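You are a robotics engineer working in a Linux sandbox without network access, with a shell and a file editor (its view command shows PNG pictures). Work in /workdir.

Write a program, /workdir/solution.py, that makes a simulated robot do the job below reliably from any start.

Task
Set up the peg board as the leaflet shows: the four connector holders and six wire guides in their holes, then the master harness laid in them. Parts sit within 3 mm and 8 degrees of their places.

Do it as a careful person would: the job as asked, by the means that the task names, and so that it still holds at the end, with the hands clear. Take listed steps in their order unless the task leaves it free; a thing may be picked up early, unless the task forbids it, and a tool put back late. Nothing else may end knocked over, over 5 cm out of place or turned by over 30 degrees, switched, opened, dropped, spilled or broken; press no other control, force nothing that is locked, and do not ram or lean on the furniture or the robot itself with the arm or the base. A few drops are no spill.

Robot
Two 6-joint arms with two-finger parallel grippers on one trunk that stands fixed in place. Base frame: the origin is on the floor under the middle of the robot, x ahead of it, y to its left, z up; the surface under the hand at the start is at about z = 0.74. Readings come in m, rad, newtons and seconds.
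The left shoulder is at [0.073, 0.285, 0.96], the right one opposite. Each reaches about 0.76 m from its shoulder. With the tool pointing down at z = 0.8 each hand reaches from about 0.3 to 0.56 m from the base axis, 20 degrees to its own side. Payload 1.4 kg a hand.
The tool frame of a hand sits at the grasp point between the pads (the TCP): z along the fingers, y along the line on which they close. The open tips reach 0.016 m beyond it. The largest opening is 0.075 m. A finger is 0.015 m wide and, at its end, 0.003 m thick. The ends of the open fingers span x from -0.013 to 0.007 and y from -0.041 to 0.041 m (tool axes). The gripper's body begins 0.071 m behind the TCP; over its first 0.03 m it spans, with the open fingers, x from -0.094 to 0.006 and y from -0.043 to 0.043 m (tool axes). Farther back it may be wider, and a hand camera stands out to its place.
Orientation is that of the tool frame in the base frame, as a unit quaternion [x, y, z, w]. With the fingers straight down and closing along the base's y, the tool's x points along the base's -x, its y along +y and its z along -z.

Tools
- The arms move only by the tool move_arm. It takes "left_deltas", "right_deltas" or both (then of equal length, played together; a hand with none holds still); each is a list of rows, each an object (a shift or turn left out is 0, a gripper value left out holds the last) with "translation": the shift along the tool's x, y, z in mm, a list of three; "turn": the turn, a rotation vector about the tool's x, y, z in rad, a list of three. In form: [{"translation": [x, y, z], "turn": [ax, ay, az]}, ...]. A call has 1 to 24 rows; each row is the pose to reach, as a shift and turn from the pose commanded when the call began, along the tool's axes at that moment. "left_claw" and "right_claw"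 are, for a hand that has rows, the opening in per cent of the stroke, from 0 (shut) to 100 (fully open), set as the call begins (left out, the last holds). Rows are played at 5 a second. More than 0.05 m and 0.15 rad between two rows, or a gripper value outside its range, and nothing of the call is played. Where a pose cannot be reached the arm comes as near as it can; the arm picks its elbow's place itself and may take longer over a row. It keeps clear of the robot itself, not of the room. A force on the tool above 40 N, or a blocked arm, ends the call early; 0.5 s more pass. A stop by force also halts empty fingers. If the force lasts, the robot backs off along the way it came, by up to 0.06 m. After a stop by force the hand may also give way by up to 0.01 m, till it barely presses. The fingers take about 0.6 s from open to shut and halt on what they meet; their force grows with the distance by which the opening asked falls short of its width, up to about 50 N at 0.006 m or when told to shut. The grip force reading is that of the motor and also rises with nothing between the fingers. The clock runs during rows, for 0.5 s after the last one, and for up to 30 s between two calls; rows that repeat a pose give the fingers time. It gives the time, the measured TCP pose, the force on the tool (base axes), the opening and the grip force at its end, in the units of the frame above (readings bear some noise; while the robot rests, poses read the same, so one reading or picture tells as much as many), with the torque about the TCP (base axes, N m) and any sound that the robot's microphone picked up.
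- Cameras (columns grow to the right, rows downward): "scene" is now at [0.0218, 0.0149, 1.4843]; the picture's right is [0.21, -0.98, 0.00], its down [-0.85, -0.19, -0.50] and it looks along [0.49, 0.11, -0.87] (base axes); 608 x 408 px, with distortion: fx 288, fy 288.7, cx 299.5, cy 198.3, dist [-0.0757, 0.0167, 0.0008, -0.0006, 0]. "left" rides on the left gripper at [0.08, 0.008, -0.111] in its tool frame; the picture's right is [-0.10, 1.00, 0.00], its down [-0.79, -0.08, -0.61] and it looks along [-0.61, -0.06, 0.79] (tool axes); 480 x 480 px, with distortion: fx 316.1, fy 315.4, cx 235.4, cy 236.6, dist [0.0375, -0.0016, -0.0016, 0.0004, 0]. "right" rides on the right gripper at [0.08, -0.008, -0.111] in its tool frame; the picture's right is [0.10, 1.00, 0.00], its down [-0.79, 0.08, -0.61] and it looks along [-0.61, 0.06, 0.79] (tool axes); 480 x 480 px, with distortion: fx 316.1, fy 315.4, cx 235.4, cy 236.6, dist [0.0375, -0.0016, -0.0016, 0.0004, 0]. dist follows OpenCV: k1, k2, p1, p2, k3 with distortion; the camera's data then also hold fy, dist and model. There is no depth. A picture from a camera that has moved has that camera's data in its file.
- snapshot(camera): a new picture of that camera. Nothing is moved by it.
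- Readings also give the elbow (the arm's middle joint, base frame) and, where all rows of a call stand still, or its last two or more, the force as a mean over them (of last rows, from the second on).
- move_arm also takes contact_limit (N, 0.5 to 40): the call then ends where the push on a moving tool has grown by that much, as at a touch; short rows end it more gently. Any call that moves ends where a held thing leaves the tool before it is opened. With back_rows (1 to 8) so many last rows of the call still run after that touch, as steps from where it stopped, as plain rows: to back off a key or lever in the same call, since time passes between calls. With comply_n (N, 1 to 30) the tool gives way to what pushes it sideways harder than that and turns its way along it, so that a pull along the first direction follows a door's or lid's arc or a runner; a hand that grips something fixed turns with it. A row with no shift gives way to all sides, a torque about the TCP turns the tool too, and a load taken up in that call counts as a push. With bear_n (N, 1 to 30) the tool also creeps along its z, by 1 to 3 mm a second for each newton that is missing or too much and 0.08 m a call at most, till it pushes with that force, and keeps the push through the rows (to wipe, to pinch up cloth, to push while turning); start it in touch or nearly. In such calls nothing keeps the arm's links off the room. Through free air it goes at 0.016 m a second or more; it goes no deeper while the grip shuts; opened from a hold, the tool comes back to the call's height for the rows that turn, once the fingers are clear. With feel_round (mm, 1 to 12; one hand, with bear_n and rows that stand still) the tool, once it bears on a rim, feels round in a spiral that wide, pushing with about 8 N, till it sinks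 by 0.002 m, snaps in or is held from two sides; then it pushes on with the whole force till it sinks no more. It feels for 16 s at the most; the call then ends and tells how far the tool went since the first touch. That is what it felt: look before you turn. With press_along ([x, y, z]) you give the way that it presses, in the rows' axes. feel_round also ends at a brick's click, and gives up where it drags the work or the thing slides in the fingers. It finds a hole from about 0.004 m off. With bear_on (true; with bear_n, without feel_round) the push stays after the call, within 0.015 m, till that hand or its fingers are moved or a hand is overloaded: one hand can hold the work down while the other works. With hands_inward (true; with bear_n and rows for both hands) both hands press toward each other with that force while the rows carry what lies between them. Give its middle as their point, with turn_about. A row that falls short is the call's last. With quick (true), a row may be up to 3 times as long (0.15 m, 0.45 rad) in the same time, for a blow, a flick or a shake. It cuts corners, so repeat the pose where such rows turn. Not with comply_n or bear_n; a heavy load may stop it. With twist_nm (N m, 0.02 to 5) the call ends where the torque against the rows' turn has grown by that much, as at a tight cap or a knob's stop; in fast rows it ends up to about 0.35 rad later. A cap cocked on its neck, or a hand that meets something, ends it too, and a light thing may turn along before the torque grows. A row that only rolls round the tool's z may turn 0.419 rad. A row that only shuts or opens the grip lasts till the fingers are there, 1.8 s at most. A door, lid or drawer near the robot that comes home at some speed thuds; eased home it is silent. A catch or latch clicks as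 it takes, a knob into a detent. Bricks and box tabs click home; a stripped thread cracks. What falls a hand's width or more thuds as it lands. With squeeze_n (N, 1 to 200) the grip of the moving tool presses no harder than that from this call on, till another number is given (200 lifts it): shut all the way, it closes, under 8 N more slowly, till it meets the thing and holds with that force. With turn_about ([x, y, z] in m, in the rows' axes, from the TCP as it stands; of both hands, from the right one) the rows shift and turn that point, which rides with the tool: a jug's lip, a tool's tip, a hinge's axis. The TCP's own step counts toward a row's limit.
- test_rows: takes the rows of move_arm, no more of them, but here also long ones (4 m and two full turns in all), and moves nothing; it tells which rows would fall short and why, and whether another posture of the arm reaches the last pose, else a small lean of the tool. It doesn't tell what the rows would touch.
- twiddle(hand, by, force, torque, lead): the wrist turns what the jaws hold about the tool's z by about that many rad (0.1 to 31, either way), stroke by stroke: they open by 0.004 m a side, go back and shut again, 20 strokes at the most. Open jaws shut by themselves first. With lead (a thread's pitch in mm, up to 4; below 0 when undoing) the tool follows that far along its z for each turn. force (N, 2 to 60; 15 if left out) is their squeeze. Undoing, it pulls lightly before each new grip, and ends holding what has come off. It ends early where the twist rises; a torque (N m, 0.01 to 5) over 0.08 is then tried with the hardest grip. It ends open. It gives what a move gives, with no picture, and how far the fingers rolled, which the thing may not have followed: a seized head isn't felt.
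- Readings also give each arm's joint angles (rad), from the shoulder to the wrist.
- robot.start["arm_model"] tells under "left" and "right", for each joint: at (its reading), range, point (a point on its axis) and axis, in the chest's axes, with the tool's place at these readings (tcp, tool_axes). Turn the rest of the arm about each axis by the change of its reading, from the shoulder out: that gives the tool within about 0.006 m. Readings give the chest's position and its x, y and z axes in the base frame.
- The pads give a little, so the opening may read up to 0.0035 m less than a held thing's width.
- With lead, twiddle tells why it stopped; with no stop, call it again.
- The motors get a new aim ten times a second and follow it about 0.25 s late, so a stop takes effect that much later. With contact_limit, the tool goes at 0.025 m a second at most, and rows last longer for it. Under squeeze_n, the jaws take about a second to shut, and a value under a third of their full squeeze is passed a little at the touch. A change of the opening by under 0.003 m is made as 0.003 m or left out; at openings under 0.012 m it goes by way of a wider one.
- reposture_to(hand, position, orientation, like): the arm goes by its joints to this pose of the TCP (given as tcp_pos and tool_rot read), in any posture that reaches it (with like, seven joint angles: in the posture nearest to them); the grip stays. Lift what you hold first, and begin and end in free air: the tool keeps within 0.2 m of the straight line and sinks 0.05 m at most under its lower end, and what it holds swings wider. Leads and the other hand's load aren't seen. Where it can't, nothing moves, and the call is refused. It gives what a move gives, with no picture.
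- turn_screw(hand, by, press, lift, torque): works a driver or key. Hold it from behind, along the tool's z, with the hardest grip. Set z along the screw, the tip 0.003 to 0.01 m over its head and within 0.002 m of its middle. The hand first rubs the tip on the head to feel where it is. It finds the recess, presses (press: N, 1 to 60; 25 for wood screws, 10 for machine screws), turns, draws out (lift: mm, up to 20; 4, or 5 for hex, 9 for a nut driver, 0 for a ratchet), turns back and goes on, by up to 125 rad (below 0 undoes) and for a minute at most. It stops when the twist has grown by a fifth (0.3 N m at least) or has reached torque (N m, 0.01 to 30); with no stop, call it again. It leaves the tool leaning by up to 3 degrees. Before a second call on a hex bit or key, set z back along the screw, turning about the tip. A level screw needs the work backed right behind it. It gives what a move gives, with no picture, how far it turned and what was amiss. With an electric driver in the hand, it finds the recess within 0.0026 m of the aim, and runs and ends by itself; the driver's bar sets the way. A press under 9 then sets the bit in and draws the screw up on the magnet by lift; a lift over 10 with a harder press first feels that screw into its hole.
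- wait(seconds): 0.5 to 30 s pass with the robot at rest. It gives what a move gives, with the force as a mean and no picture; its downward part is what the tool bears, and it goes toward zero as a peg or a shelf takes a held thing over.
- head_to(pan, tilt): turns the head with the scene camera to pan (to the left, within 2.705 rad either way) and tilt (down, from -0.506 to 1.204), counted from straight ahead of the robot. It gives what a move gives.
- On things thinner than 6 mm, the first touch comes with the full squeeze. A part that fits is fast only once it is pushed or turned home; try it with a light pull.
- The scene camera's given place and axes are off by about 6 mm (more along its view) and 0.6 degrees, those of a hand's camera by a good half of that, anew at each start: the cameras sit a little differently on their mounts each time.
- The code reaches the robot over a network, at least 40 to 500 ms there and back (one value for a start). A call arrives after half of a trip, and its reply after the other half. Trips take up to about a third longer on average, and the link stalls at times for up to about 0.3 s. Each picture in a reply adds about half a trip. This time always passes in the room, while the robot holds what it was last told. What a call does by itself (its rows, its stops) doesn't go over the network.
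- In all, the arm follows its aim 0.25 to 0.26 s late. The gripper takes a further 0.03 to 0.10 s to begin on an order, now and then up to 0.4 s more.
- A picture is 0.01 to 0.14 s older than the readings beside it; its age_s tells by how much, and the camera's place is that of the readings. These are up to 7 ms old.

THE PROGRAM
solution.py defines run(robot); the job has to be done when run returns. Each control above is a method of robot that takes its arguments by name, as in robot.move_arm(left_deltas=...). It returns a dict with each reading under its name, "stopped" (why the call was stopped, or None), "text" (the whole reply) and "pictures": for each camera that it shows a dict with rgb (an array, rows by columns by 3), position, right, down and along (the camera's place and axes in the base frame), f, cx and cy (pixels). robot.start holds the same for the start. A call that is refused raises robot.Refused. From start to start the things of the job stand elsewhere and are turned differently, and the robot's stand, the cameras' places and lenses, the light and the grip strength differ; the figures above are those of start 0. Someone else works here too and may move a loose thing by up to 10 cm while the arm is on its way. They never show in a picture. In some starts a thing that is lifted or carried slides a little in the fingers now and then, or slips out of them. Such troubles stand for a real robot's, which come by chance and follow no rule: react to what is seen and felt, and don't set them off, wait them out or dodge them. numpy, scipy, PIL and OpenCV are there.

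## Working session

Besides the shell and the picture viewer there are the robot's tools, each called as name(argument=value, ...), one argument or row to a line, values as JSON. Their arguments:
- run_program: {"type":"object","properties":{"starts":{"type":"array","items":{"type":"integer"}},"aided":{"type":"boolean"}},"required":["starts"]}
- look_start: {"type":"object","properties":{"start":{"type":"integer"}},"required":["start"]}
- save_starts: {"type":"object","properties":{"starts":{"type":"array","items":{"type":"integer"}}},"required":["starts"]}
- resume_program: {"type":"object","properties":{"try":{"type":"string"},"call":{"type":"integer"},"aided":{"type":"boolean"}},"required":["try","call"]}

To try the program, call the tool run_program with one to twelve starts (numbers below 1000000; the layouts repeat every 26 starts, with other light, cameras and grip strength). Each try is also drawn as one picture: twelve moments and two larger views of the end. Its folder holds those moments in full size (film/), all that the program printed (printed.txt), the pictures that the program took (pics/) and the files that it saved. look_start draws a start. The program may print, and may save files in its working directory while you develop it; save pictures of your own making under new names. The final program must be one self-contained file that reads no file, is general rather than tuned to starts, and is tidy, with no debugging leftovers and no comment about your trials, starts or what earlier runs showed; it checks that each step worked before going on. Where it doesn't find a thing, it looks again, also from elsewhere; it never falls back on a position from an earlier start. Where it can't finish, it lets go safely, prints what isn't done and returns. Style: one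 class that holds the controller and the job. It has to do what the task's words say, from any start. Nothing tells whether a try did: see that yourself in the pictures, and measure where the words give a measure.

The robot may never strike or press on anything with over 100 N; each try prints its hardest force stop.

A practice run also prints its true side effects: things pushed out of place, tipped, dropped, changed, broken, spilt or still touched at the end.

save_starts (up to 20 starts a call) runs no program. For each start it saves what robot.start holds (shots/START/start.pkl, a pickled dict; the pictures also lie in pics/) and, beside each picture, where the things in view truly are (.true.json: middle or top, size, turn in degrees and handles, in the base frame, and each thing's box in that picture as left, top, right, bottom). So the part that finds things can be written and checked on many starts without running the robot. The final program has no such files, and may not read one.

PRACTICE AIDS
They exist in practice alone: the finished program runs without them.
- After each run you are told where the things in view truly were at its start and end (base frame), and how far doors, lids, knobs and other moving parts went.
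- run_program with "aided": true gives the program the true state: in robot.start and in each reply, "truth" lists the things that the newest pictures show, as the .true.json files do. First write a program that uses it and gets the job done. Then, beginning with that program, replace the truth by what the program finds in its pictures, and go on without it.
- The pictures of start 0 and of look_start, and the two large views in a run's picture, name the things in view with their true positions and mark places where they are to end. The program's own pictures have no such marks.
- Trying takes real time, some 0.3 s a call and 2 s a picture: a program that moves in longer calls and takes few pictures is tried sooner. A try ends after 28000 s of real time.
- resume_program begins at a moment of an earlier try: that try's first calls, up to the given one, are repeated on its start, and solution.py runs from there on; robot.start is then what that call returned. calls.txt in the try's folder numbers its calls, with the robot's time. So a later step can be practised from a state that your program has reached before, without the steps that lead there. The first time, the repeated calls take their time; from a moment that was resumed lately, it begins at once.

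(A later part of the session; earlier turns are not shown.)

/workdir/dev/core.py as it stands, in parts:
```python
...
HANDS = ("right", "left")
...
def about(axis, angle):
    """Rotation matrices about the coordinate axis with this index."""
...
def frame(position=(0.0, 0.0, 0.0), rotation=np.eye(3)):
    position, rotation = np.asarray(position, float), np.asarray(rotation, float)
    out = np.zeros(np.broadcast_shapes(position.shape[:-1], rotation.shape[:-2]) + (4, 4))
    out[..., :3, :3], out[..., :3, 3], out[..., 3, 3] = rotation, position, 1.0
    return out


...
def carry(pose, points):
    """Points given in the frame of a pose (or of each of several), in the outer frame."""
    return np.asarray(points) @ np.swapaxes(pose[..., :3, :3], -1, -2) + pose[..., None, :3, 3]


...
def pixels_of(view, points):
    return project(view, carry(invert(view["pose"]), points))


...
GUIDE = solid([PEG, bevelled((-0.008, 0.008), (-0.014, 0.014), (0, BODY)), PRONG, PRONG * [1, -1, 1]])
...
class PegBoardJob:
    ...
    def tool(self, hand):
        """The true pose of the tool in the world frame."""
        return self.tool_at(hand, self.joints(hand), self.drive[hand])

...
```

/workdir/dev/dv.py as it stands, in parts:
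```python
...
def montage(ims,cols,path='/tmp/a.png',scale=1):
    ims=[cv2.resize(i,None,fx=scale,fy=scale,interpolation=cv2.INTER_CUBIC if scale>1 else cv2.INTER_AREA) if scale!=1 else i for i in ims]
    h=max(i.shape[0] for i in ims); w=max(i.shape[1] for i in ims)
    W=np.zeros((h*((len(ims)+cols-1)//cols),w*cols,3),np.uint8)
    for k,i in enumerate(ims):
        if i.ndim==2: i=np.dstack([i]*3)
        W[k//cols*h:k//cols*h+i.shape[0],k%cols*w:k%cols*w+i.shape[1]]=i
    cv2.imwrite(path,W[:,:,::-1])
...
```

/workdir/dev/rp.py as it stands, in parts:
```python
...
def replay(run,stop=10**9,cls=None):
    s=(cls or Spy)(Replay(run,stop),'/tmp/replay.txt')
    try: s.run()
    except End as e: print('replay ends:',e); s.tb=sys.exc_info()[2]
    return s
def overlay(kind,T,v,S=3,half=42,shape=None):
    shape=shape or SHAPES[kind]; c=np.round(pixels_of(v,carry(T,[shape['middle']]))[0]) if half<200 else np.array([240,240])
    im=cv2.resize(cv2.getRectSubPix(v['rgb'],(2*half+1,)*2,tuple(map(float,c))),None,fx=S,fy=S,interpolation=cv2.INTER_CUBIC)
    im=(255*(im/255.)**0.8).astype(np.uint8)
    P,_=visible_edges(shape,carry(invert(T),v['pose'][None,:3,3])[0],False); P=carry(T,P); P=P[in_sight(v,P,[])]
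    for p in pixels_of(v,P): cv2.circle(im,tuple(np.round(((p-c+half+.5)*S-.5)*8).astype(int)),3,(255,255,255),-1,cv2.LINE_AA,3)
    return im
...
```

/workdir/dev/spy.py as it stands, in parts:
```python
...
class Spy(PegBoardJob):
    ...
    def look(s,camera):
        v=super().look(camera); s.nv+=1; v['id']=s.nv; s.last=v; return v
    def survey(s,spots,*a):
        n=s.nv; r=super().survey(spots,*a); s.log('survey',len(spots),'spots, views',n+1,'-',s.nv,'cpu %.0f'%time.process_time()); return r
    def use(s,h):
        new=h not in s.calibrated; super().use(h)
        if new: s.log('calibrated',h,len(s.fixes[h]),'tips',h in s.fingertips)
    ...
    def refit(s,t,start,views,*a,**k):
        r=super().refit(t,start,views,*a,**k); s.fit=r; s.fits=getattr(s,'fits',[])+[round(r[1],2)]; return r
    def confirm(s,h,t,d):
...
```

View /workdir/runs/017_start0/film.png

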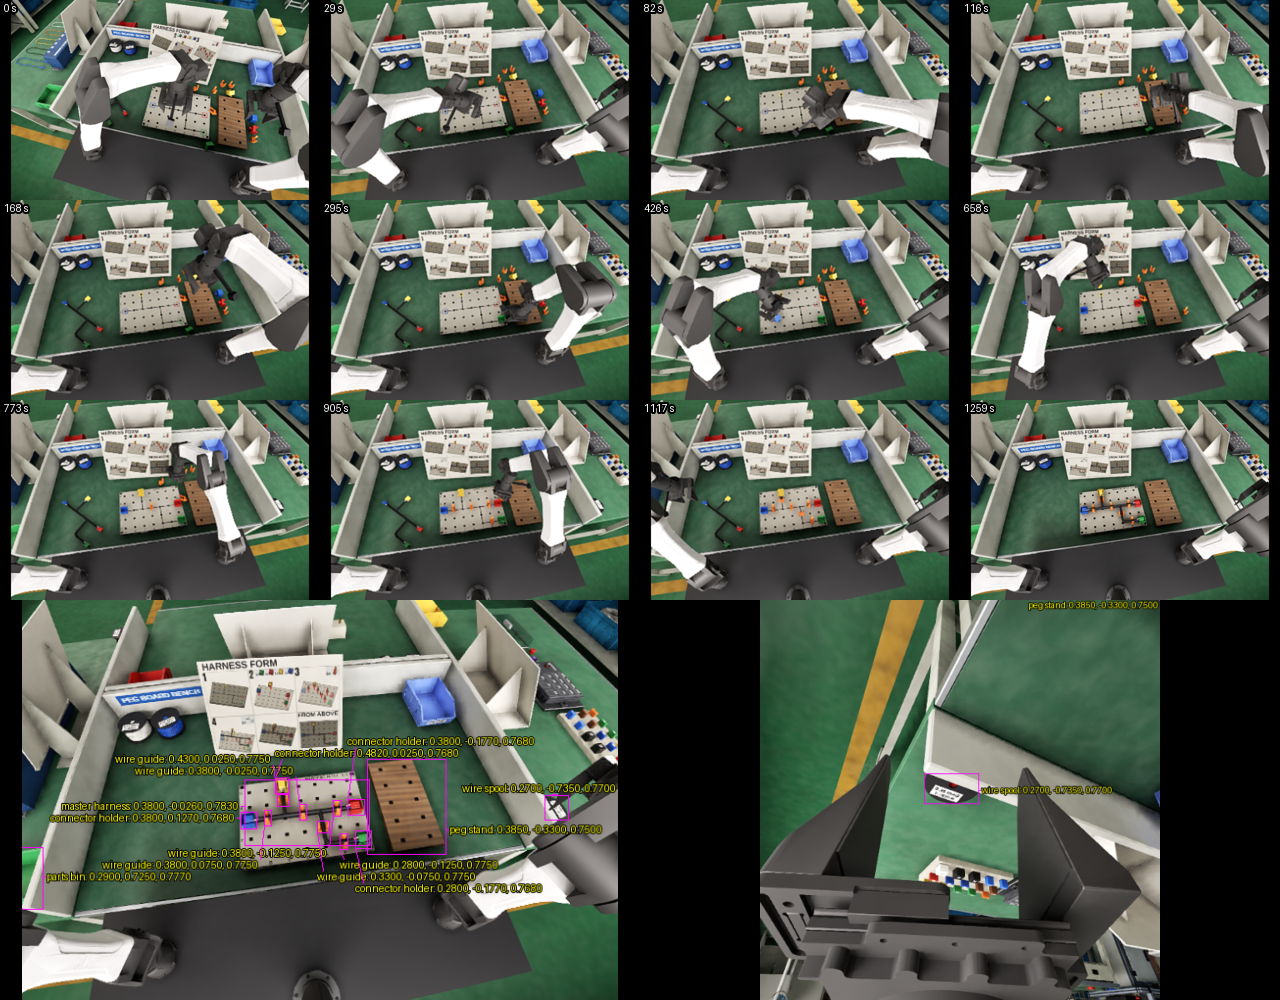

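```bash
cd /workdir/runs/017_start0; ls -l --time-style=full-iso v/0001.png log.txt ../017_start5/v/0001.png ../017_start5/log.txt | cut -c24-; sed -i 's/np.float64(\([0-9.]*\))/\1/g' log.txt ../017_start5/log.txt; tail -32 log.txt | cut -c1-170; echo; grep -E "TAKE|TROUBLE|STOCK|note|survey" ../017_start5/log.txt | cut -c1-150 | head -75
```

```text
t  31925 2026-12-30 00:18:38.225403034 +0000 ../017_start5/log.txt
t 388951 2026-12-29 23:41:26.121321453 +0000 ../017_start5/v/0001.png
t  27090 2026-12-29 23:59:36.314096219 +0000 log.txt
t 397811 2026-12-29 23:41:24.421321390 +0000 v/0001.png
[696 1105]  note green3 (-100,-150,0 t0 y90) seat 3 TRUE err [-0.1, 0.3, 0.1] tilt 0/0 yaw 90/90
[696 1105]  note orange4 (50,50,0 t0 y-0) seat 8 TRUE err [-0.1, 0.3, 0.1] tilt 0/0 yaw -0/180
[696 1105]  note orange5 (0,-0,-0 t0 y90) seat 5 TRUE err [0.4, -0.3, -0.1] tilt 0/0 yaw 90/-90
[696 1105]  note orange6 (-100,-100,0 t0 y90) seat 7 TRUE err [-0.1, -0.2, 0.2] tilt 0/0 yaw 90/-90
[696 1105]  note orange7 (0,100,0 t0 y89) seat 4 TRUE err [0.2, -0.0, 0.3] tilt 0/0 yaw 89/89
[696 1105]  note orange8 (-50,-50,-0 t0 y-0) seat 9 TRUE err [0.4, 0.0, -0.1] tilt 0/0 yaw -0/-180
[696 1105]  note orange9 (0,-100,0 t0 y90) seat 6 TRUE err [0.1, 0.2, 0.1] tilt 0/0 yaw 90/-90
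[709 1134] survey 4 spots, views 168 - 172 cpu 75
[709 1134]  note master10 (17,406,-20 t0 y-131) seat None TRUE err [-0.4, 0.4, -0.1] tilt 0/0 yaw -131/-131
[709 1134] TAKE master10 (17,406,-20 t0 y-131) left g545 w11 lean 8>8 to (2,360,-21 t0 y90) cpu 77
[713 1143]   confirm v173 0 [0.7] moved [-0.4, -0.4, -0.6] 0.0 deg TRUE err [-0.7, 0.0, -0.7] tilt 0/0 yaw -131/-131
[716 1147]   confirm v174 0 [0.62] moved [0.4, 0.3, 1.1] 0.0 deg TRUE err [-0.4, 0.3, 0.4] tilt 0/0 yaw -131/-131
[719 1152]   grip w10.2 glides [[0.1, 0.6, 0.6], [2.6, 0.8, -0.1], [1.3, 0.5, 0.2], [0.2, -0.0, -1.0]]
[721 1156]   hold v175 0 w10.2 0.62 0.66 chg [0.3, 0.0, 0.5] [-0.2, 0.1, -0.0] TRUE err [-1.3, 0.7, 0.0] tilt 0/0 yaw -131/-131
[725 1163]   hold v176 0 w10.2 0.62 0.66 chg [-0.2, 0.1, 0.1] [-0.0, 0.0, -0.0] TRUE err [0.9, 1.6, -0.3] tilt 1/1 yaw 91/91
[725 1163]  lay (2,360,-21 t0 y90)
[727 1166]   hold v177 0 w10.2 0.63 0.64 chg [-0.0, 0.0, 0.0] [0.0, 0.0, -0.0] TRUE err [0.7, 0.5, 0.4] tilt 1/1 yaw 90/91
[731 1172]   pushed [[-0.6, -0.3, -0.6], [0.7, 0.5, -0.3], [0.1, -0.6, -0.5], [0.6, 0.6, 3.7]] [-0.5, -0.7, 5.0]
[744 1195] survey 4 spots, views 178 - 181 cpu 80
[744 1195]  note master10 (1,360,-20 t0 y90) seat None TRUE err [-0.7, 0.6, 0.2] tilt 0/0 yaw 90/90
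[744 1195] TAKE master10 (1,360,-20 t0 y90) left g539 w11 lean 7>8 to (0,0,14 t0 y-90) cpu 80
[747 1199]   confirm v182 0 [0.71] moved [0.4, 0.2, 0.3] 0.2 deg TRUE err [-0.3, 0.8, 0.5] tilt 0/0 yaw 90/90
[750 1203]   confirm v183 0 [0.69] moved [0.5, 0.0, 0.4] 0.2 deg TRUE err [0.1, 0.8, 0.9] tilt 0/0 yaw 90/90
[754 1209]   grip w9.9 glides [[0.8, -1.0, 1.6], [0.2, 1.5, 0.6], [-0.1, 0.6, 0.4], [1.2, 0.6, 0.5]]
[756 1212]   hold v184 0 w9.9 0.25 0.36 chg [-0.2, -0.0, -0.5] [0.1, 1.2, 0.3] TRUE err [-0.3, 0.4, 2.3] tilt 1/0 yaw 90/90
[760 1221]   hold v185 1 w9.9 0.42 0.47 chg [1.4, 0.1, 1.1] [-0.9, 0.2, -0.1] TRUE err [0.1, 1.5, 1.1] tilt 1/1 yaw -89/-89
[760 1221]  lay (0,0,14 t0 y-90)
[762 1224]   hold v186 1 w9.9 0.45 0.43 chg [-0.0, 0.0, 0.1] [-0.1, 0.0, -0.1] TRUE err [-0.0, 1.4, 1.2] tilt 1/1 yaw -90/-90
[768 1233]   pushed [[0.7, 1.0, -1.3], [0.5, 0.2, 1.8], [-0.5, -0.8, 0.2], [-1.1, 0.7, 4.0]] [1.3, -1.3, 4.9]
[779 1251] survey 4 spots, views 187 - 189 cpu 84
[779 1251]  note master10 (-1,-1,13 t0 y-90) seat 10 TRUE err [0.2, 0.3, -1.9] tilt 0/0 yaw -90/-90
[781 1259] END cpu 85 [0, 1, 2, 3, 8, 5, 7, 4, 9, 6, 10]

[53 119] STOCK
[97 209] survey 10 spots, views 22 - 41 cpu 9
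[113 256] survey 3 spots, views 42 - 48 cpu 21
[161 362] survey 55 spots, views 49 - 70 cpu 25
[177 402] survey 3 spots, views 71 - 76 cpu 26
[177 402] TAKE yellow2 (19,-410,-7 t0 y14) right g2782 w36 lean 7>8 to (100,50,0 t0 y180) cpu 28
[254 534]  note yellow2 (100,50,-0 t0 y-180) seat 2 TRUE err [0.3, 0.3, -0.2] tilt 0/0 yaw -180/-180
[254 534] TAKE red1 (110,-494,-8 t0 y-88) right g1428 w34 lean 45>45 to (0,-150,0 t0 y90) cpu 30
[283 590]  note red1 (0,-150,0 t0 y90) seat 1 TRUE err [0.3, -0.1, 0.1] tilt 0/0 yaw 90/90
[283 590] TAKE green3 (244,-256,-6 t0 y44) right g2964 w36 lean 45>45 to (-100,-150,0 t0 y90) cpu 31
[310 641]  note green3 (-99,-150,-0 t0 y91) seat 3 TRUE err [1.0, 0.1, -0.4] tilt 0/0 yaw 91/91
[310 641] TAKE blue0 (195,-184,-6 t0 y90) right g2778 w36 lean 22>22 to (100,-50,0 t0 y90) cpu 33
[341 694]  note blue0 (100,-50,0 t0 y90) seat None TRUE err [0.3, 0.3, 0.3] tilt 0/0 yaw 90/90
[341 694] TAKE blue0 (100,-50,0 t0 y90) right g864 w34 lean 0>0 to (0,150,0 t0 y-90) cpu 34
[384 766]  note blue0 (-0,150,0 t0 y-90) seat 0 TRUE err [-0.2, -0.1, 0.1] tilt 0/0 yaw -90/-90
[384 766] TAKE orange4 (-162,-303,-6 t0 y-48) right g384 w28 lean 0>0 to (0,100,0 t0 y90) cpu 36
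[412 820]  note orange4 (-0,100,-0 t0 y91) seat 4 TRUE err [-0.2, 0.4, -0.3] tilt 0/0 yaw 91/90
[412 820] TAKE orange5 (-158,-34,-7 t0 y22) right g192 w28 lean 0>0 to (0,0,0 t0 y90) cpu 38
[440 870]  note orange5 (0,0,-0 t0 y90) seat 5 TRUE err [0.1, 0.2, -0.4] tilt 0/0 yaw 90/-90
[440 870] TAKE orange7 (-154,-189,-6 t0 y-158) right g288 w28 lean 0>0 to (0,-100,0 t0 y90) cpu 40
[466 919]  note orange7 (0,-100,0 t0 y90) seat 6 TRUE err [0.1, -0.3, 0.4] tilt 0/0 yaw 90/90
[466 919] TAKE orange6 (-41,-415,-7 t0 y78) right g480 w28 lean 0>0 to (-100,-100,0 t0 y90) cpu 42
[494 968]  note orange6 (-100,-100,0 t0 y90) seat 7 TRUE err [0.3, 0.2, 0.5] tilt 0/0 yaw 90/90
[494 968] TAKE orange8 (-6,-469,-7 t0 y-109) right g286 w28 lean 7>8 to (50,50,0 t0 y-0) cpu 43
[541 1046]  note orange8 (50,50,1 t0 y0) seat 8 TRUE err [-0.1, 0.2, 1.1] tilt 0/0 yaw 0/0
[541 1046] TAKE orange9 (267,-308,-8 t0 y-81) right g3702 w10 lean 52>52 to (-50,-50,0 t0 y-0) cpu 44
[544 1052]  note orange9 False seat None 
[544 1052] TROUBLE Trouble('the orange guide is not where it was')
[544 1052] STOCK
[551 1071] survey 1 spots, views 145 - 146 cpu 45
[556 1085] survey 1 spots, views 147 - 148 cpu 45
[604 1191] survey 55 spots, views 149 - 170 cpu 49
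[611 1211] survey 1 spots, views 171 - 172 cpu 49
[611 1211]  note orange9 (265,-307,-6 t0 y-81) seat None TRUE err [-2.8, 1.1, 1.3] tilt 0/0 yaw -81/-81
[611 1211] TAKE orange9 (265,-307,-6 t0 y-81) right g3518 w10 lean 52>52 to (-50,-50,0 t0 y-0) cpu 51
[614 1219]  note orange9 False seat None 
[614 1219] TROUBLE Trouble('the orange guide is not where it was')
[614 1219] STOCK
[623 1242] survey 1 spots, views 175 - 177 cpu 52
[630 1260] survey 1 spots, views 178 - 180 cpu 53
[630 1260]  note orange9 (266,-307,-7 t0 y-81) seat None TRUE err [-2.1, 1.0, 0.1] tilt 0/0 yaw -81/-81
[630 1260] TAKE orange9 (266,-307,-7 t0 y-81) right g3629 w10 lean 52>52 to (-50,-50,0 t0 y-0) cpu 55
[633 1268]  note orange9 False seat None 
[633 1268] TROUBLE Trouble('the orange guide is not where it was')
[633 1268] STOCK
[640 1287] survey 1 spots, views 183 - 184 cpu 56
[647 1304] survey 1 spots, views 185 - 187 cpu 57
[694 1407] survey 55 spots, views 188 - 209 cpu 61
[702 1428] survey 1 spots, views 210 - 212 cpu 61
[702 1428]  note orange9 (266,-307,-6 t0 y-81) seat None TRUE err [-1.8, 1.0, 1.2] tilt 0/0 yaw -81/-81
[702 1428] TAKE orange9 (266,-307,-6 t0 y-81) right g3628 w10 lean 52>52 to (-50,-50,0 t0 y-0) cpu 63
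[705 1436]  note orange9 False seat None 
[705 1436] TROUBLE Trouble('the orange guide is not where it was')
[705 1436] STOCK
[712 1456] survey 1 spots, views 215 - 216 cpu 64
[719 1473] survey 1 spots, views 217 - 219 cpu 65
[766 1576] survey 55 spots, views 220 - 241 cpu 69
[774 1597] survey 1 spots, views 242 - 244 cpu 69
[774 1597]  note orange9 (267,-307,-7 t0 y-81) seat None TRUE err [-1.3, 0.8, 0.4] tilt 0/0 yaw -81/-81
[774 1597] TAKE orange9 (267,-307,-7 t0 y-81) right g3815 w10 lean 52>52 to (-50,-50,0 t0 y-0) cpu 71
[777 1605]  note orange9 False seat None 
[777 1605] TROUBLE Trouble('the orange guide is not where it was')
[777 1605] STOCK
[786 1629] survey 1 spots, views 247 - 249 cpu 72
[793 1646] survey 1 spots, views 250 - 252 cpu 73
[837 1740] survey 55 spots, views 253 - 273 cpu 77
[845 1762] survey 1 spots, views 274 - 276 cpu 77
[852 1779] survey 1 spots, views 277 - 279 cpu 78
[852 1779] TROUBLE Trouble('no way was found for the orange guide')
[852 1779] STOCK
[860 1798] survey 1 spots, views 281 - 283 cpu 79
[867 1816] survey 1 spots, views 284 - 286 cpu 80
[909 1904] survey 55 spots, views 287 - 306 cpu 82
[918 1927] survey 1 spots, views 307 - 309 cpu 83
[918 1927]  note orange9 (266,-307,-6 t0 y99) seat None TRUE err [-1.9, 0.7, 1.0] tilt 0/0 yaw 99/-81
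```

```bash
cd /workdir/runs/017_start5; grep -E "identify" log.txt | head -24 | cut -c1-150; cd /workdir/dev; cat > t30.py <<'EOF'
from rp import *
class S(Spy):
    V={}
    def look(s,c):
        v=super().look(c)
        if s.nv>=141: s.V[s.nv]=v
        return v
s=replay('017_start5',614,S)
W=s.W(); T=W@frame([0.698,-0.483,0.768],about(2,np.radians(-81)))@frame(-GUIDE['middle'])
ims=[]
ids=[143,145,146,147,148,171,172,173]
for i in ids:
    v=s.V[i]; ims.append(overlay('guide',T,v,2,55))
for i in ids:
    v=s.V[i]; ims.append(overlay('guide',T,dict(v,rgb=np.dstack([v['maps']['orange']//2]*3)),2,55))
montage(ims,8)
v=s.V[145]; px=pixels_of(v,carry(T,[[0,0,0.007],[0,0.0115,0.03],[0,-0.0115,0.03]])).astype(int); print([v['rgb'][y,x] for x,y in px], np.median(s.whites['right'],0))
EOF
python3 t30.py
```

```text
[97 209]  identify blue0 [192.8, -189.5] share 0.90 lead 0.29 (195,-184,-6 t0 y90) TRUE err [0.8, -0.4, 0.9] tilt 0/0 yaw 90/90
[97 209]  identify red1 [108.4, -489.2] share 0.78 lead 0.29 (110,-494,-8 t0 y-88) TRUE err [-1.2, -1.2, -1.2] tilt 0/0 yaw -88/-88
[97 209]  identify yellow2 [15.9, -412.8] share 0.86 lead 0.22 (19,-410,-7 t0 y14) TRUE err [0.2, -1.0, -0.4] tilt 0/0 yaw 14/14
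[97 209]  identify green3 [239.2, -257.9] share 0.90 lead 0.26 (244,-256,-6 t0 y44) TRUE err [-0.1, 0.1, 1.5] tilt 0/0 yaw 44/44
[97 209]  identify orange4 [-161.8, -304.2] share 0.87 lead 1.09 (-162,-303,-6 t0 y-48) TRUE err [-0.1, 0.2, 0.9] tilt 0/0 yaw -48/-48
[97 209]  identify orange5 [-162.2, -38.3] share 0.84 lead 1.05 (-158,-34,-7 t0 y22) TRUE err [-0.1, -0.1, 0.5] tilt 0/0 yaw 22/-158
[97 209]  identify orange6 [-41.1, -417.1] share 0.73 lead 1.01 (-41,-415,-7 t0 y78) TRUE err [0.2, -1.9, -0.2] tilt 0/0 yaw 78/78
[97 209]  identify orange7 [-154.0, -195.7] share 0.84 lead 1.08 (-154,-189,-6 t0 y-158) TRUE err [-0.3, -0.1, 1.1] tilt 0/0 yaw -158/-158
[97 209]  identify orange8 [-4.2, -473.5] share 0.69 lead 1.09 (-6,-469,-7 t0 y-109) TRUE err [0.4, -1.6, -0.1] tilt 0/0 yaw -109/-108
[97 209]  identify orange9 [271.0, -313.5] share 0.51 lead 0.73 (267,-307,-5 t0 y98) TRUE err [-1.0, 0.7, 1.8] tilt 0/0 yaw 98/-81
[97 209]  identify orange9 [-189.2, -151.3] share 0.00 lead 0.00 False 
[97 209]  identify orange9 [-188.8, -259.9] share 0.00 lead 0.00 False 
[113 256]  identify orange9 [271.0, -313.5] share 0.49 lead 0.72 (267,-308,-6 t0 y98) TRUE err [-1.3, 0.4, 0.8] tilt 0/0 yaw 98/-81
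[113 256]  identify orange9 [-189.2, -151.3] share 0.00 lead 0.00 False 
[113 256]  identify orange9 [-188.8, -259.9] share 0.00 lead 0.00 False 
[177 402]  identify orange9 [271.0, -313.5] share 0.56 lead 0.88 (267,-308,-8 t0 y-81) TRUE err [-1.0, -0.5, -0.7] tilt 0/0 yaw -81/-81
[551 1071]  identify orange9 [267.0, -308.2] share 0.37 lead 0.23 (267,-306,19 t156 y76) TRUE err [4.5, 0.4, -1.2] tilt 156/0 yaw 76/-81
[556 1085]  identify orange9 [267.0, -308.2] share 0.54 lead 0.74 (265,-307,-5 t0 y99) TRUE err [-3.1, 1.3, 1.7] tilt 0/0 yaw 99/-81
[611 1211]  identify orange9 [267.0, -308.2] share 0.55 lead 0.74 (265,-307,-6 t0 y-81) TRUE err [-2.8, 1.1, 1.3] tilt 0/0 yaw -81/-81
[623 1242]  identify orange9 [267.0, -308.2] share 0.56 lead 0.83 (265,-307,-7 t0 y-81) TRUE err [-2.9, 1.0, -0.2] tilt 0/0 yaw -81/-81
[630 1260]  identify orange9 [267.0, -308.2] share 0.63 lead 0.93 (266,-307,-7 t0 y-81) TRUE err [-2.1, 1.0, 0.1] tilt 0/0 yaw -81/-81
[640 1287]  identify orange9 [267.0, -308.2] share 0.36 lead 0.37 (267,-306,17 t154 y76) TRUE err [5.3, 0.5, -3.0] tilt 154/0 yaw 76/-81
[647 1304]  identify orange9 [267.0, -308.2] share 0.56 lead 0.80 (266,-307,-6 t0 y99) TRUE err [-2.2, 1.4, 1.0] tilt 0/0 yaw 99/-81
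[702 1428]  identify orange9 [267.0, -308.2] share 0.56 lead 0.79 (266,-307,-6 t0 y-81) TRUE err [-1.8, 1.0, 1.2] tilt 0/0 yaw -81/-81
Setback: the orange guide is not where it was
replay ends: diverged at 568: snapshot vs move_armTraceback (most recent call last):
  File "/workdir/dev/t30.py", line 13, in <module>
    v=s.V[i]; ims.append(overlay('guide',T,v,2,55))
      ~~~^^^
KeyError: 171
```

View /tmp/a.png

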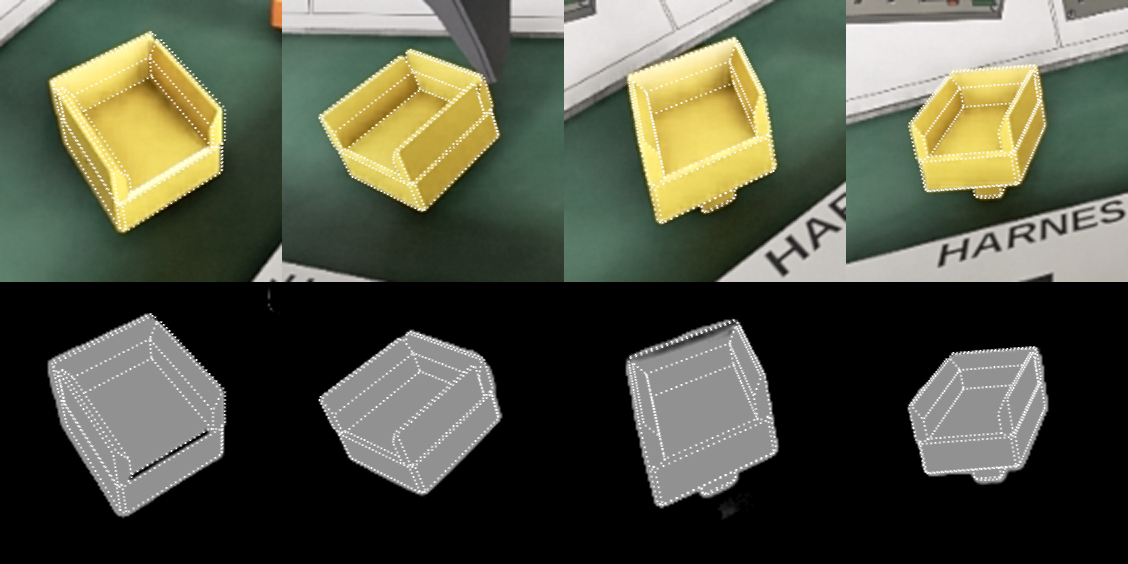

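```bash
cd /workdir/dev; sed -i 's/ids=\[143,145,146,147,148,171,172,173\]/ids=[143,145,146,147,148]/; s/montage(ims,8)/montage(ims,5,scale=1.4)/' t30.py; python3 t30.py; grep -A12 "^\[541" ../runs/017_start5/log.txt | grep confirm | cut -c1-170;  grep -B1 -A3 -m3 "slid" ../runs/017_start5/log.txt | cut -c1-170
```

```text
Setback: the orange guide is not where it was
replay ends: diverged at 568: snapshot vs move_arm
[array([255, 222, 110], dtype=uint8), array([254, 207, 112], dtype=uint8), array([255, 232, 127], dtype=uint8)] [231.   212.75 189.5 ]
[541 1046]   confirm v142 1 [0.87] moved [-0.1, 0.2, 1.1] 0.2 deg TRUE err [-0.1, 0.2, 1.1] tilt 0/0 yaw 0/0
[544 1052]   confirm v143 0 [0.31] moved [-0.8, 1.3, -0.1] 0.0 deg TRUE err [-1.7, 0.9, -0.8] tilt 0/0 yaw -81/-81
[1381 2983]   hold v510 0 w9.0 0.24 0.73 chg [12.2, 0.0, 3.8] [-0.0, -38.0, -0.0] TRUE err [10.1, 0.2, 2.8] tilt 38/30 yaw 90/-91
[1381 2983] TROUBLE Trouble('the guide has slid in the fingers')
[1385 2993]   hold v511 1 w9.0 0.62 0.7 chg [-0.1, 0.3, 0.0] [-0.4, -0.1, 0.0] TRUE err [0.5, -9.8, -3.8] tilt 1/67 yaw 0/180
[1385 2993]  insert (-50,-50,0 t0 y-0)
[1387 2996]   hold v512 1 w9.0 0.51 0.75 chg [-4.4, 0.1, -0.9] [-0.4, 26.1, -0.1] TRUE err [0.6, -0.4, 0.1] tilt 26/67 yaw -1/180
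[1387 2996] TROUBLE Trouble('the guide has slid in the fingers')
[1391 3005]   hold v513 1 w9.0 0.33 0.63 chg [9.3, -0.0, -3.5] [0.3, -29.3, 0.3] TRUE err [5.3, 0.6, 7.3] tilt 29/42 yaw 90/-91
[1394 3011]   hold v514 1 w9.0 0.66 0.65 chg [-0.0, -0.1, -0.0] [0.1, 0.1, 0.1] TRUE err [0.5, -8.5, 4.3] tilt 0/71 yaw 0/-180
[1394 3011]  insert (-50,-50,0 t0 y-0)
[1396 3014]   hold v515 1 w9.0 0.2 0.73 chg [-6.9, 0.2, 8.2] [-0.5, 29.8, -0.1] TRUE err [1.1, 0.3, -0.1] tilt 30/71 yaw -1/180
[1396 3014] TROUBLE Trouble('the guide has slid in the fingers')
[1400 3022]   hold v516 0 w9.0 0.63 0.64 chg [-0.1, -0.0, -0.1] [-0.0, 0.3, 0.0] TRUE err [1.5, -1.0, -0.4] tilt 1/41 yaw -0/180
[1400 3022]  insert (100,-150,0 t0 y-0)
[1402 3025]   hold v517 0 w9.0 0.71 0.73 chg [-0.2, -0.0, -0.2] [0.0, 0.3, 0.0] TRUE err [1.6, 0.0, -0.2] tilt 1/41 yaw -0/180
```

View /tmp/a.png

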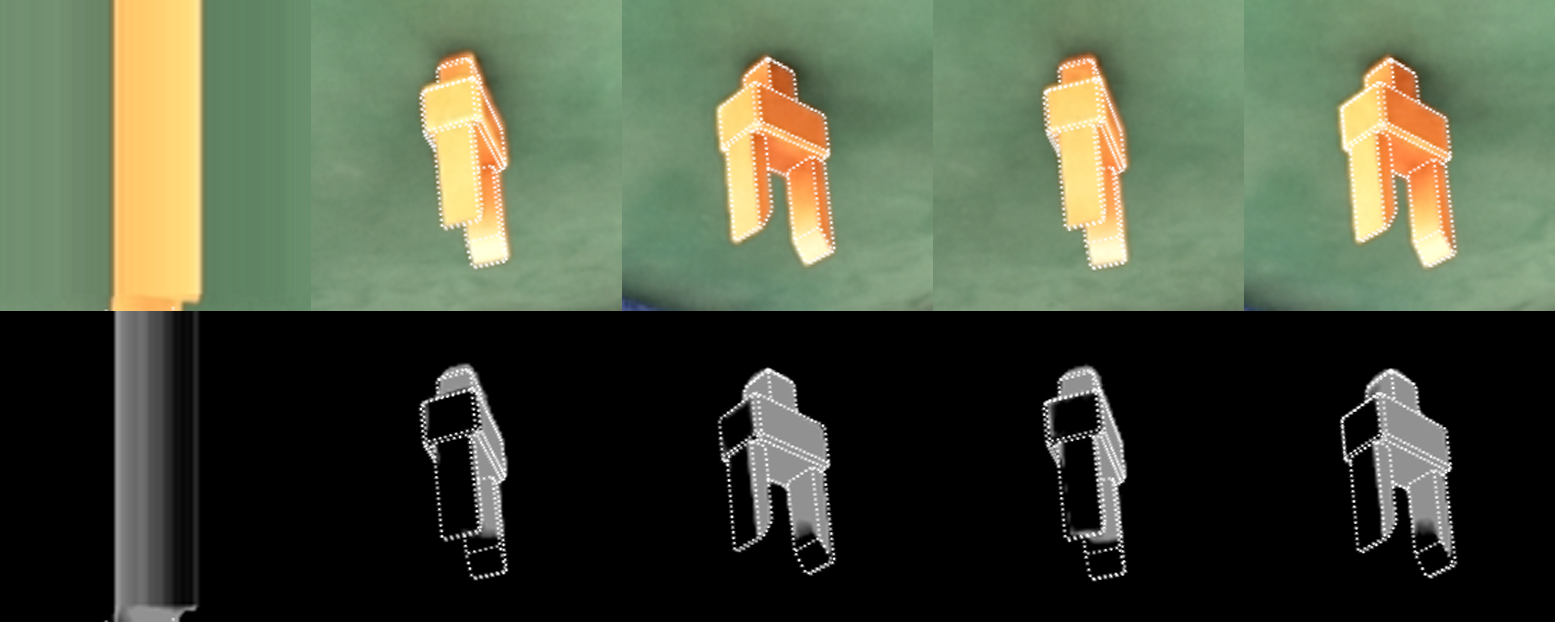

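```bash
cd /workdir/dev; L=../runs/017_start5/log.txt; n=$(grep -n -m1 "slid" $L | cut -d: -f1); sed -n "$((n-9)),$((n-1))p" $L | cut -c1-170; sed -n "$((n+13)),$((n+26))p" $L | cut -c1-170; python3 - <<'EOF'
from dv import *
ims=[cv2.imread('/workdir/runs/017_start5/v/%04d.png'%i)[20:340,80:400,::-1] for i in range(506,518)]
montage(ims,6)
EOF
```

```text
[1362 2946] stock done; missing [] True True
[1362 2946] TAKE orange9 (266,-307,-6 t0 y98) right g3673 w10 lean 45>45 to (100,-150,0 t0 y90) cpu 127
[1365 2954]   confirm v506 0 [0.5] moved [-0.1, -2.2, 1.0] 0.4 deg TRUE err [-2.4, -1.4, 2.1] tilt 0/0 yaw 99/-81
[1368 2959]   confirm v507 0 [0.48] moved [-1.0, -0.1, -0.9] 0.1 deg TRUE err [-3.4, -1.4, 1.2] tilt 0/0 yaw 99/-81
[1374 2970]   grip w9.0 glides [[1.6, 1.4, -0.1], [1.1, 0.5, 2.0], [1.0, -0.6, 3.9], [1.2, -0.4, 3.5]]
[1376 2974]   hold v508 0 w9.0 0.33 0.45 chg [11.1, 0.1, 9.9] [-0.4, -29.0, -0.2] TRUE err [3.1, 0.5, -4.2] tilt 29/0 yaw 99/-81
[1379 2980]   hold v509 1 w9.0 0.25 0.31 chg [-0.1, -0.1, -0.2] [0.1, -0.1, 0.0] TRUE err [1.6, 0.1, -3.2] tilt 0/30 yaw 90/-91
[1379 2980]  insert (100,-150,0 t0 y90)
[1381 2983]   hold v510 0 w9.0 0.24 0.73 chg [12.2, 0.0, 3.8] [-0.0, -38.0, -0.0] TRUE err [10.1, 0.2, 2.8] tilt 38/30 yaw 90/-91
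[1406 3032]   land 2 steps [-1.6, 0.6, -2.0]
[1410 3040]   pushed [[-2.5, 0.5, 3.7], [-2.3, 0.7, 13.1], [-2.4, 0.7, 21.9], [-2.8, 1.2, 33.5]] [1.1, -1.8, 16.7]
[1415 3049]  note orange9 False seat None 
[1415 3049]   confirm v518 0 [0.24] moved [-1.7, 0.1, -0.9] 2.3 deg TRUE err [3.3, 22.1, -0.9] tilt 0/90 yaw -2/177
[1415 3049] TROUBLE Trouble('the orange guide is not where it was')
[1415 3049] STOCK
[1424 3069] survey 1 spots, views 520 - 522 cpu 131
[1424 3069]  identify orange9 [96.6, -177.5] share 0.00 lead 0.00 False 
[1424 3069]  identify orange9 [98.9, -143.9] share 0.00 lead 0.00 False 
[1431 3086] survey 2 spots, views 523 - 525 cpu 132
[1431 3086]  identify orange9 [96.6, -177.5] share 0.00 lead 0.00 False 
[1431 3086]  identify orange9 [98.9, -143.9] share 0.00 lead 0.00 False 
[1475 3180] survey 55 spots, views 526 - 546 cpu 134
[1484 3202] survey 2 spots, views 547 - 549 cpu 134
```

View /tmp/a.png

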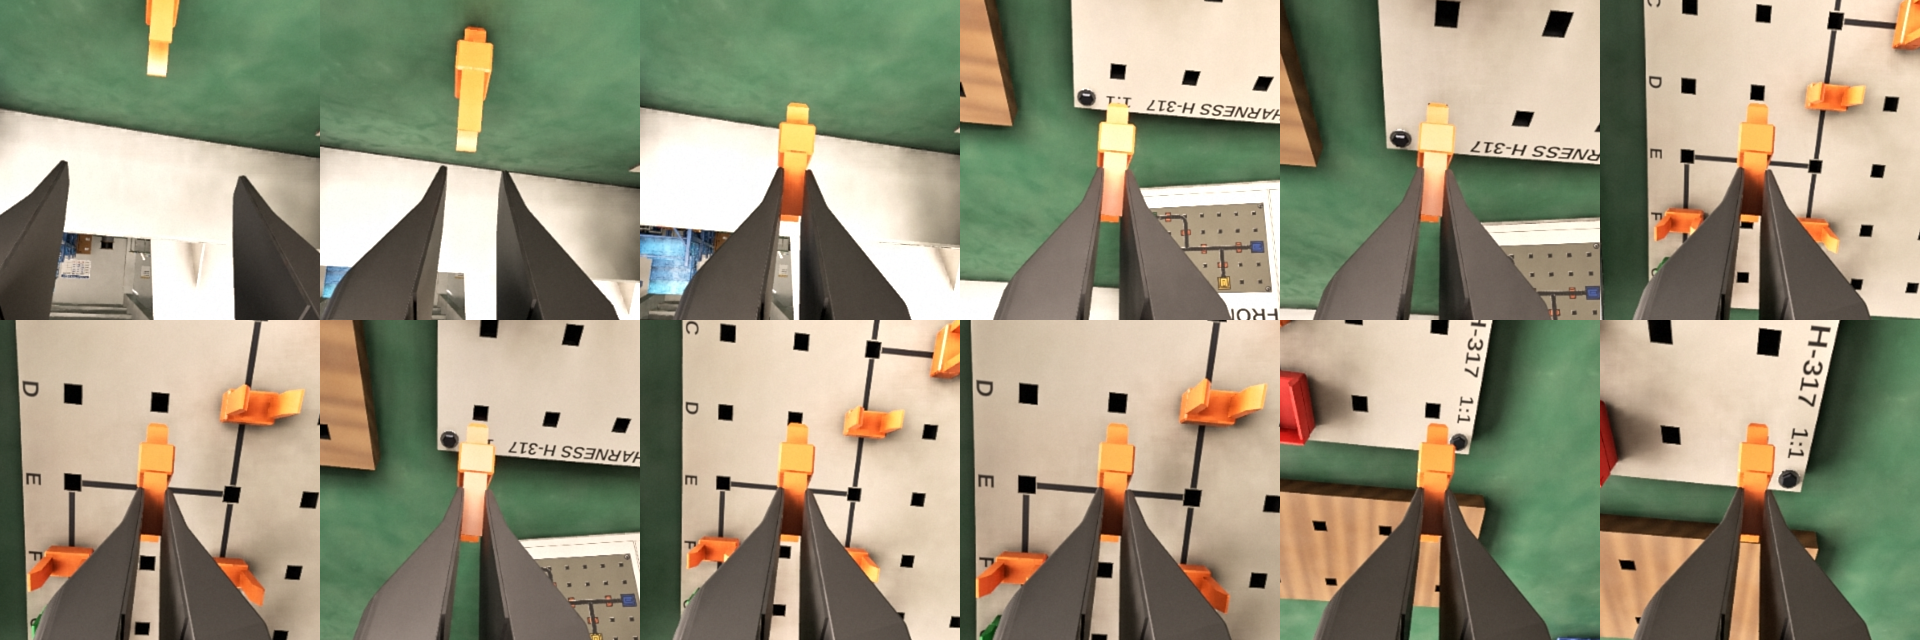

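```bash
cd /workdir/dev; L=../runs/017_start5/log.txt; awk '/TAKE yellow2/,/note yellow2/' $L | cut -c1-150;  awk '/\[494 968\] TAKE/,/note orange8/' $L | grep -E "land|pushed|hold" | cut -c1-150; grep -c land ../runs/017_start0/log.txt; grep -c insert ../runs/017_start0/log.txt
```

```text
[177 402] TAKE yellow2 (19,-410,-7 t0 y14) right g2782 w36 lean 7>8 to (100,50,0 t0 y180) cpu 28
[180 409]   confirm v77 0 [0.91] moved [-0.0, 1.0, 1.8] 0.0 deg TRUE err [0.2, -0.1, 1.4] tilt 0/0 yaw 14/14
[183 414]   confirm v78 0 [0.9] moved [0.3, 0.8, -1.1] 0.0 deg TRUE err [0.4, 0.7, 0.3] tilt 0/0 yaw 14/14
[186 421]   grip w35.3 glides [[-1.3, -1.2, -0.8], [-1.0, -0.1, -0.6], [-0.7, 0.2, -0.5]]
[188 424]   hold v79 0 w35.3 0.79 False chg [-0.2, 0.0, 0.5] [0.1, 0.7, -0.1] TRUE err [0.5, 0.5, 0.8] tilt 0/0 yaw 14/14
[192 434]   hold v80 1 w35.3 0.62 0.78 chg [-1.6, 0.1, 3.5] [0.2, -1.6, -0.3] TRUE err [0.2, 2.1, -2.3] tilt 2/1 yaw -180/180
[192 434]  insert (100,50,0 t0 y180)
[194 437]   hold v81 1 w35.3 0.68 0.7 chg [0.4, 0.1, -0.3] [0.0, -0.1, -0.1] TRUE err [0.5, 1.7, -2.4] tilt 0/1 yaw 180/180
[202 448]   land 6 steps [1.0, -0.9, -1.1]
[206 458]   pushed [[0.6, -0.3, 6.8], [0.2, -0.4, 14.7], [0.3, -0.2, 24.0], [0.4, -0.3, 36.1]] [-0.6, -0.1, 15.4]
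[210 462]   hold v82 1 w35.3 0.69 0.72 chg [0.1, 0.0, -0.2] [0.1, -0.0, -0.1] TRUE err [0.2, 1.6, -1.9] tilt 1/2 yaw -180/180
[218 474]   land 6 steps [-2.5, -1.3, -1.8]
[222 484]   pushed [[-2.0, -1.3, 6.9], [-2.5, -0.5, 15.2], [-2.6, -0.3, 24.2], [-2.8, -0.3, 36.4]] [-1.4, 0.0, 15.5]
[226 488]   hold v83 1 w35.3 0.72 0.73 chg [-0.1, 0.0, 0.1] [0.0, 0.0, 0.0] TRUE err [-0.5, 1.0, -2.2] tilt 0/1 yaw 180/180
[234 500]   land 6 steps [-1.7, -0.5, -1.9]
[238 509]   pushed [[-0.8, -1.0, 6.6], [-1.3, -0.5, 14.6], [-1.2, -0.1, 24.1], [-0.9, 0.4, 36.0]] [1.0, -0.7, 16.8]
[242 514]   hold v84 1 w35.3 0.77 False chg [-0.1, -0.1, 0.0] [0.1, 0.0, -0.0] TRUE err [-0.1, 1.1, -1.5] tilt 0/1 yaw 180/180
[247 522]   land 3 steps [1.1, 0.8, -3.2]
[249 525]   pushed [[1.4, 1.1, -0.5], [1.4, 1.2, 4.0]] [3.4, 1.2, 5.7]
[254 534]   confirm v85 1 [0.75] moved [0.3, 0.3, -0.2] 0.4 deg TRUE err [0.3, 0.3, -0.2] tilt 0/0 yaw -180/-180
[254 534]  note yellow2 (100,50,-0 t0 y-180) seat 2 TRUE err [0.3, 0.3, -0.2] tilt 0/0 yaw -180/-180
[507 992]   hold v137 0 w27.3 0.84 False chg [-0.1, -0.0, -0.3] [-0.2, -0.2, 0.0] TRUE err [0.4, 1.1, -0.0] tilt 0/1 yaw -108/-108
[510 999]   hold v138 1 w27.1 0.49 0.57 chg [1.1, 0.1, 1.4] [-0.1, 1.2, 0.1] TRUE err [-2.1, -0.5, 3.0] tilt 1/1 yaw -0/0
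[512 1002]   hold v139 1 w27.1 0.84 False chg [-0.4, -0.1, 0.8] [0.0, -0.5, 0.0] TRUE err [-1.2, 0.0, 2.2] tilt 0/0 yaw -0/0
[514 1006]   land 0 steps [1.5, 0.8, 2.2]
[515 1008]   pushed [[1.2, 0.3, 9.4]] [2.7, 0.5, 10.2]
[519 1012]   hold v140 1 w27.1 0.85 False chg [-0.2, 0.0, 0.4] [0.0, -0.2, -0.0] TRUE err [-1.2, -0.5, 2.0] tilt 1/1 yaw 0/0
[524 1020]   land 3 steps [1.0, 0.8, 2.5]
[525 1022]   pushed [[0.7, 0.8, 10.1]] [3.3, 1.0, 10.4]
[529 1026]   hold v141 1 w27.1 0.87 False chg [-0.3, 0.0, 0.4] [-0.0, 0.2, -0.0] TRUE err [-0.5, 0.0, 1.7] tilt 0/0 yaw -0/0
[534 1034]   land 3 steps [0.0, 0.1, -3.5]
[536 1038]   pushed [[0.6, 0.1, 2.0], [0.7, 0.3, 5.9]] [2.8, 0.9, 7.1]
17
12
```

```bash
cd /workdir/dev; python3 - <<'EOF'
s=open('spy.py').read()
s=s.replace('''        v=super().look(camera); s.nv+=1; v['id']=s.nv; s.last=v; return v
''','''        v=super().look(camera); s.nv+=1; v['id']=s.nv; s.last=v
        d={k:x for k,x in v.items() if k not in('rgb','maps')}; d.update(truth=s.truth,board=s.board,call=s.nc,white=np.median(s.whites[camera] or [np.full(3,200.)],0),stand=s.stand,leaflet=s.leaflet)
        d['things']=[dict(p) for p in s.things]; d['held']=s.held and (next(i for i,x in enumerate(s.things) if x is s.held['thing']),s.held['in hand']); d['model tool']=s.tool(camera) if camera in HANDS else None
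        pickle.dump(d,open(getattr(s.robot,'__dict__').get('dir','')+'v/%04d.pkl'%s.nv,'wb')); return v
''')
s=s.replace("[round(r[1],2)]","[round(float(r[1]),2)]")
open('spy.py','w').write(s)
EOF
(python3 rp.py 017_start0 | tail -1) & python3 rp.py 017_start5 | tail -1; wait; ls ../runs/017_start0/v/*.pkl | wc -l; ls ../runs/017_start5/v/*.pkl | wc -l
```

```text
replay ends: diverged at 568: snapshot vs move_arm
replay ends: diverged at 578: move_arm vs snapshot
139
153
```

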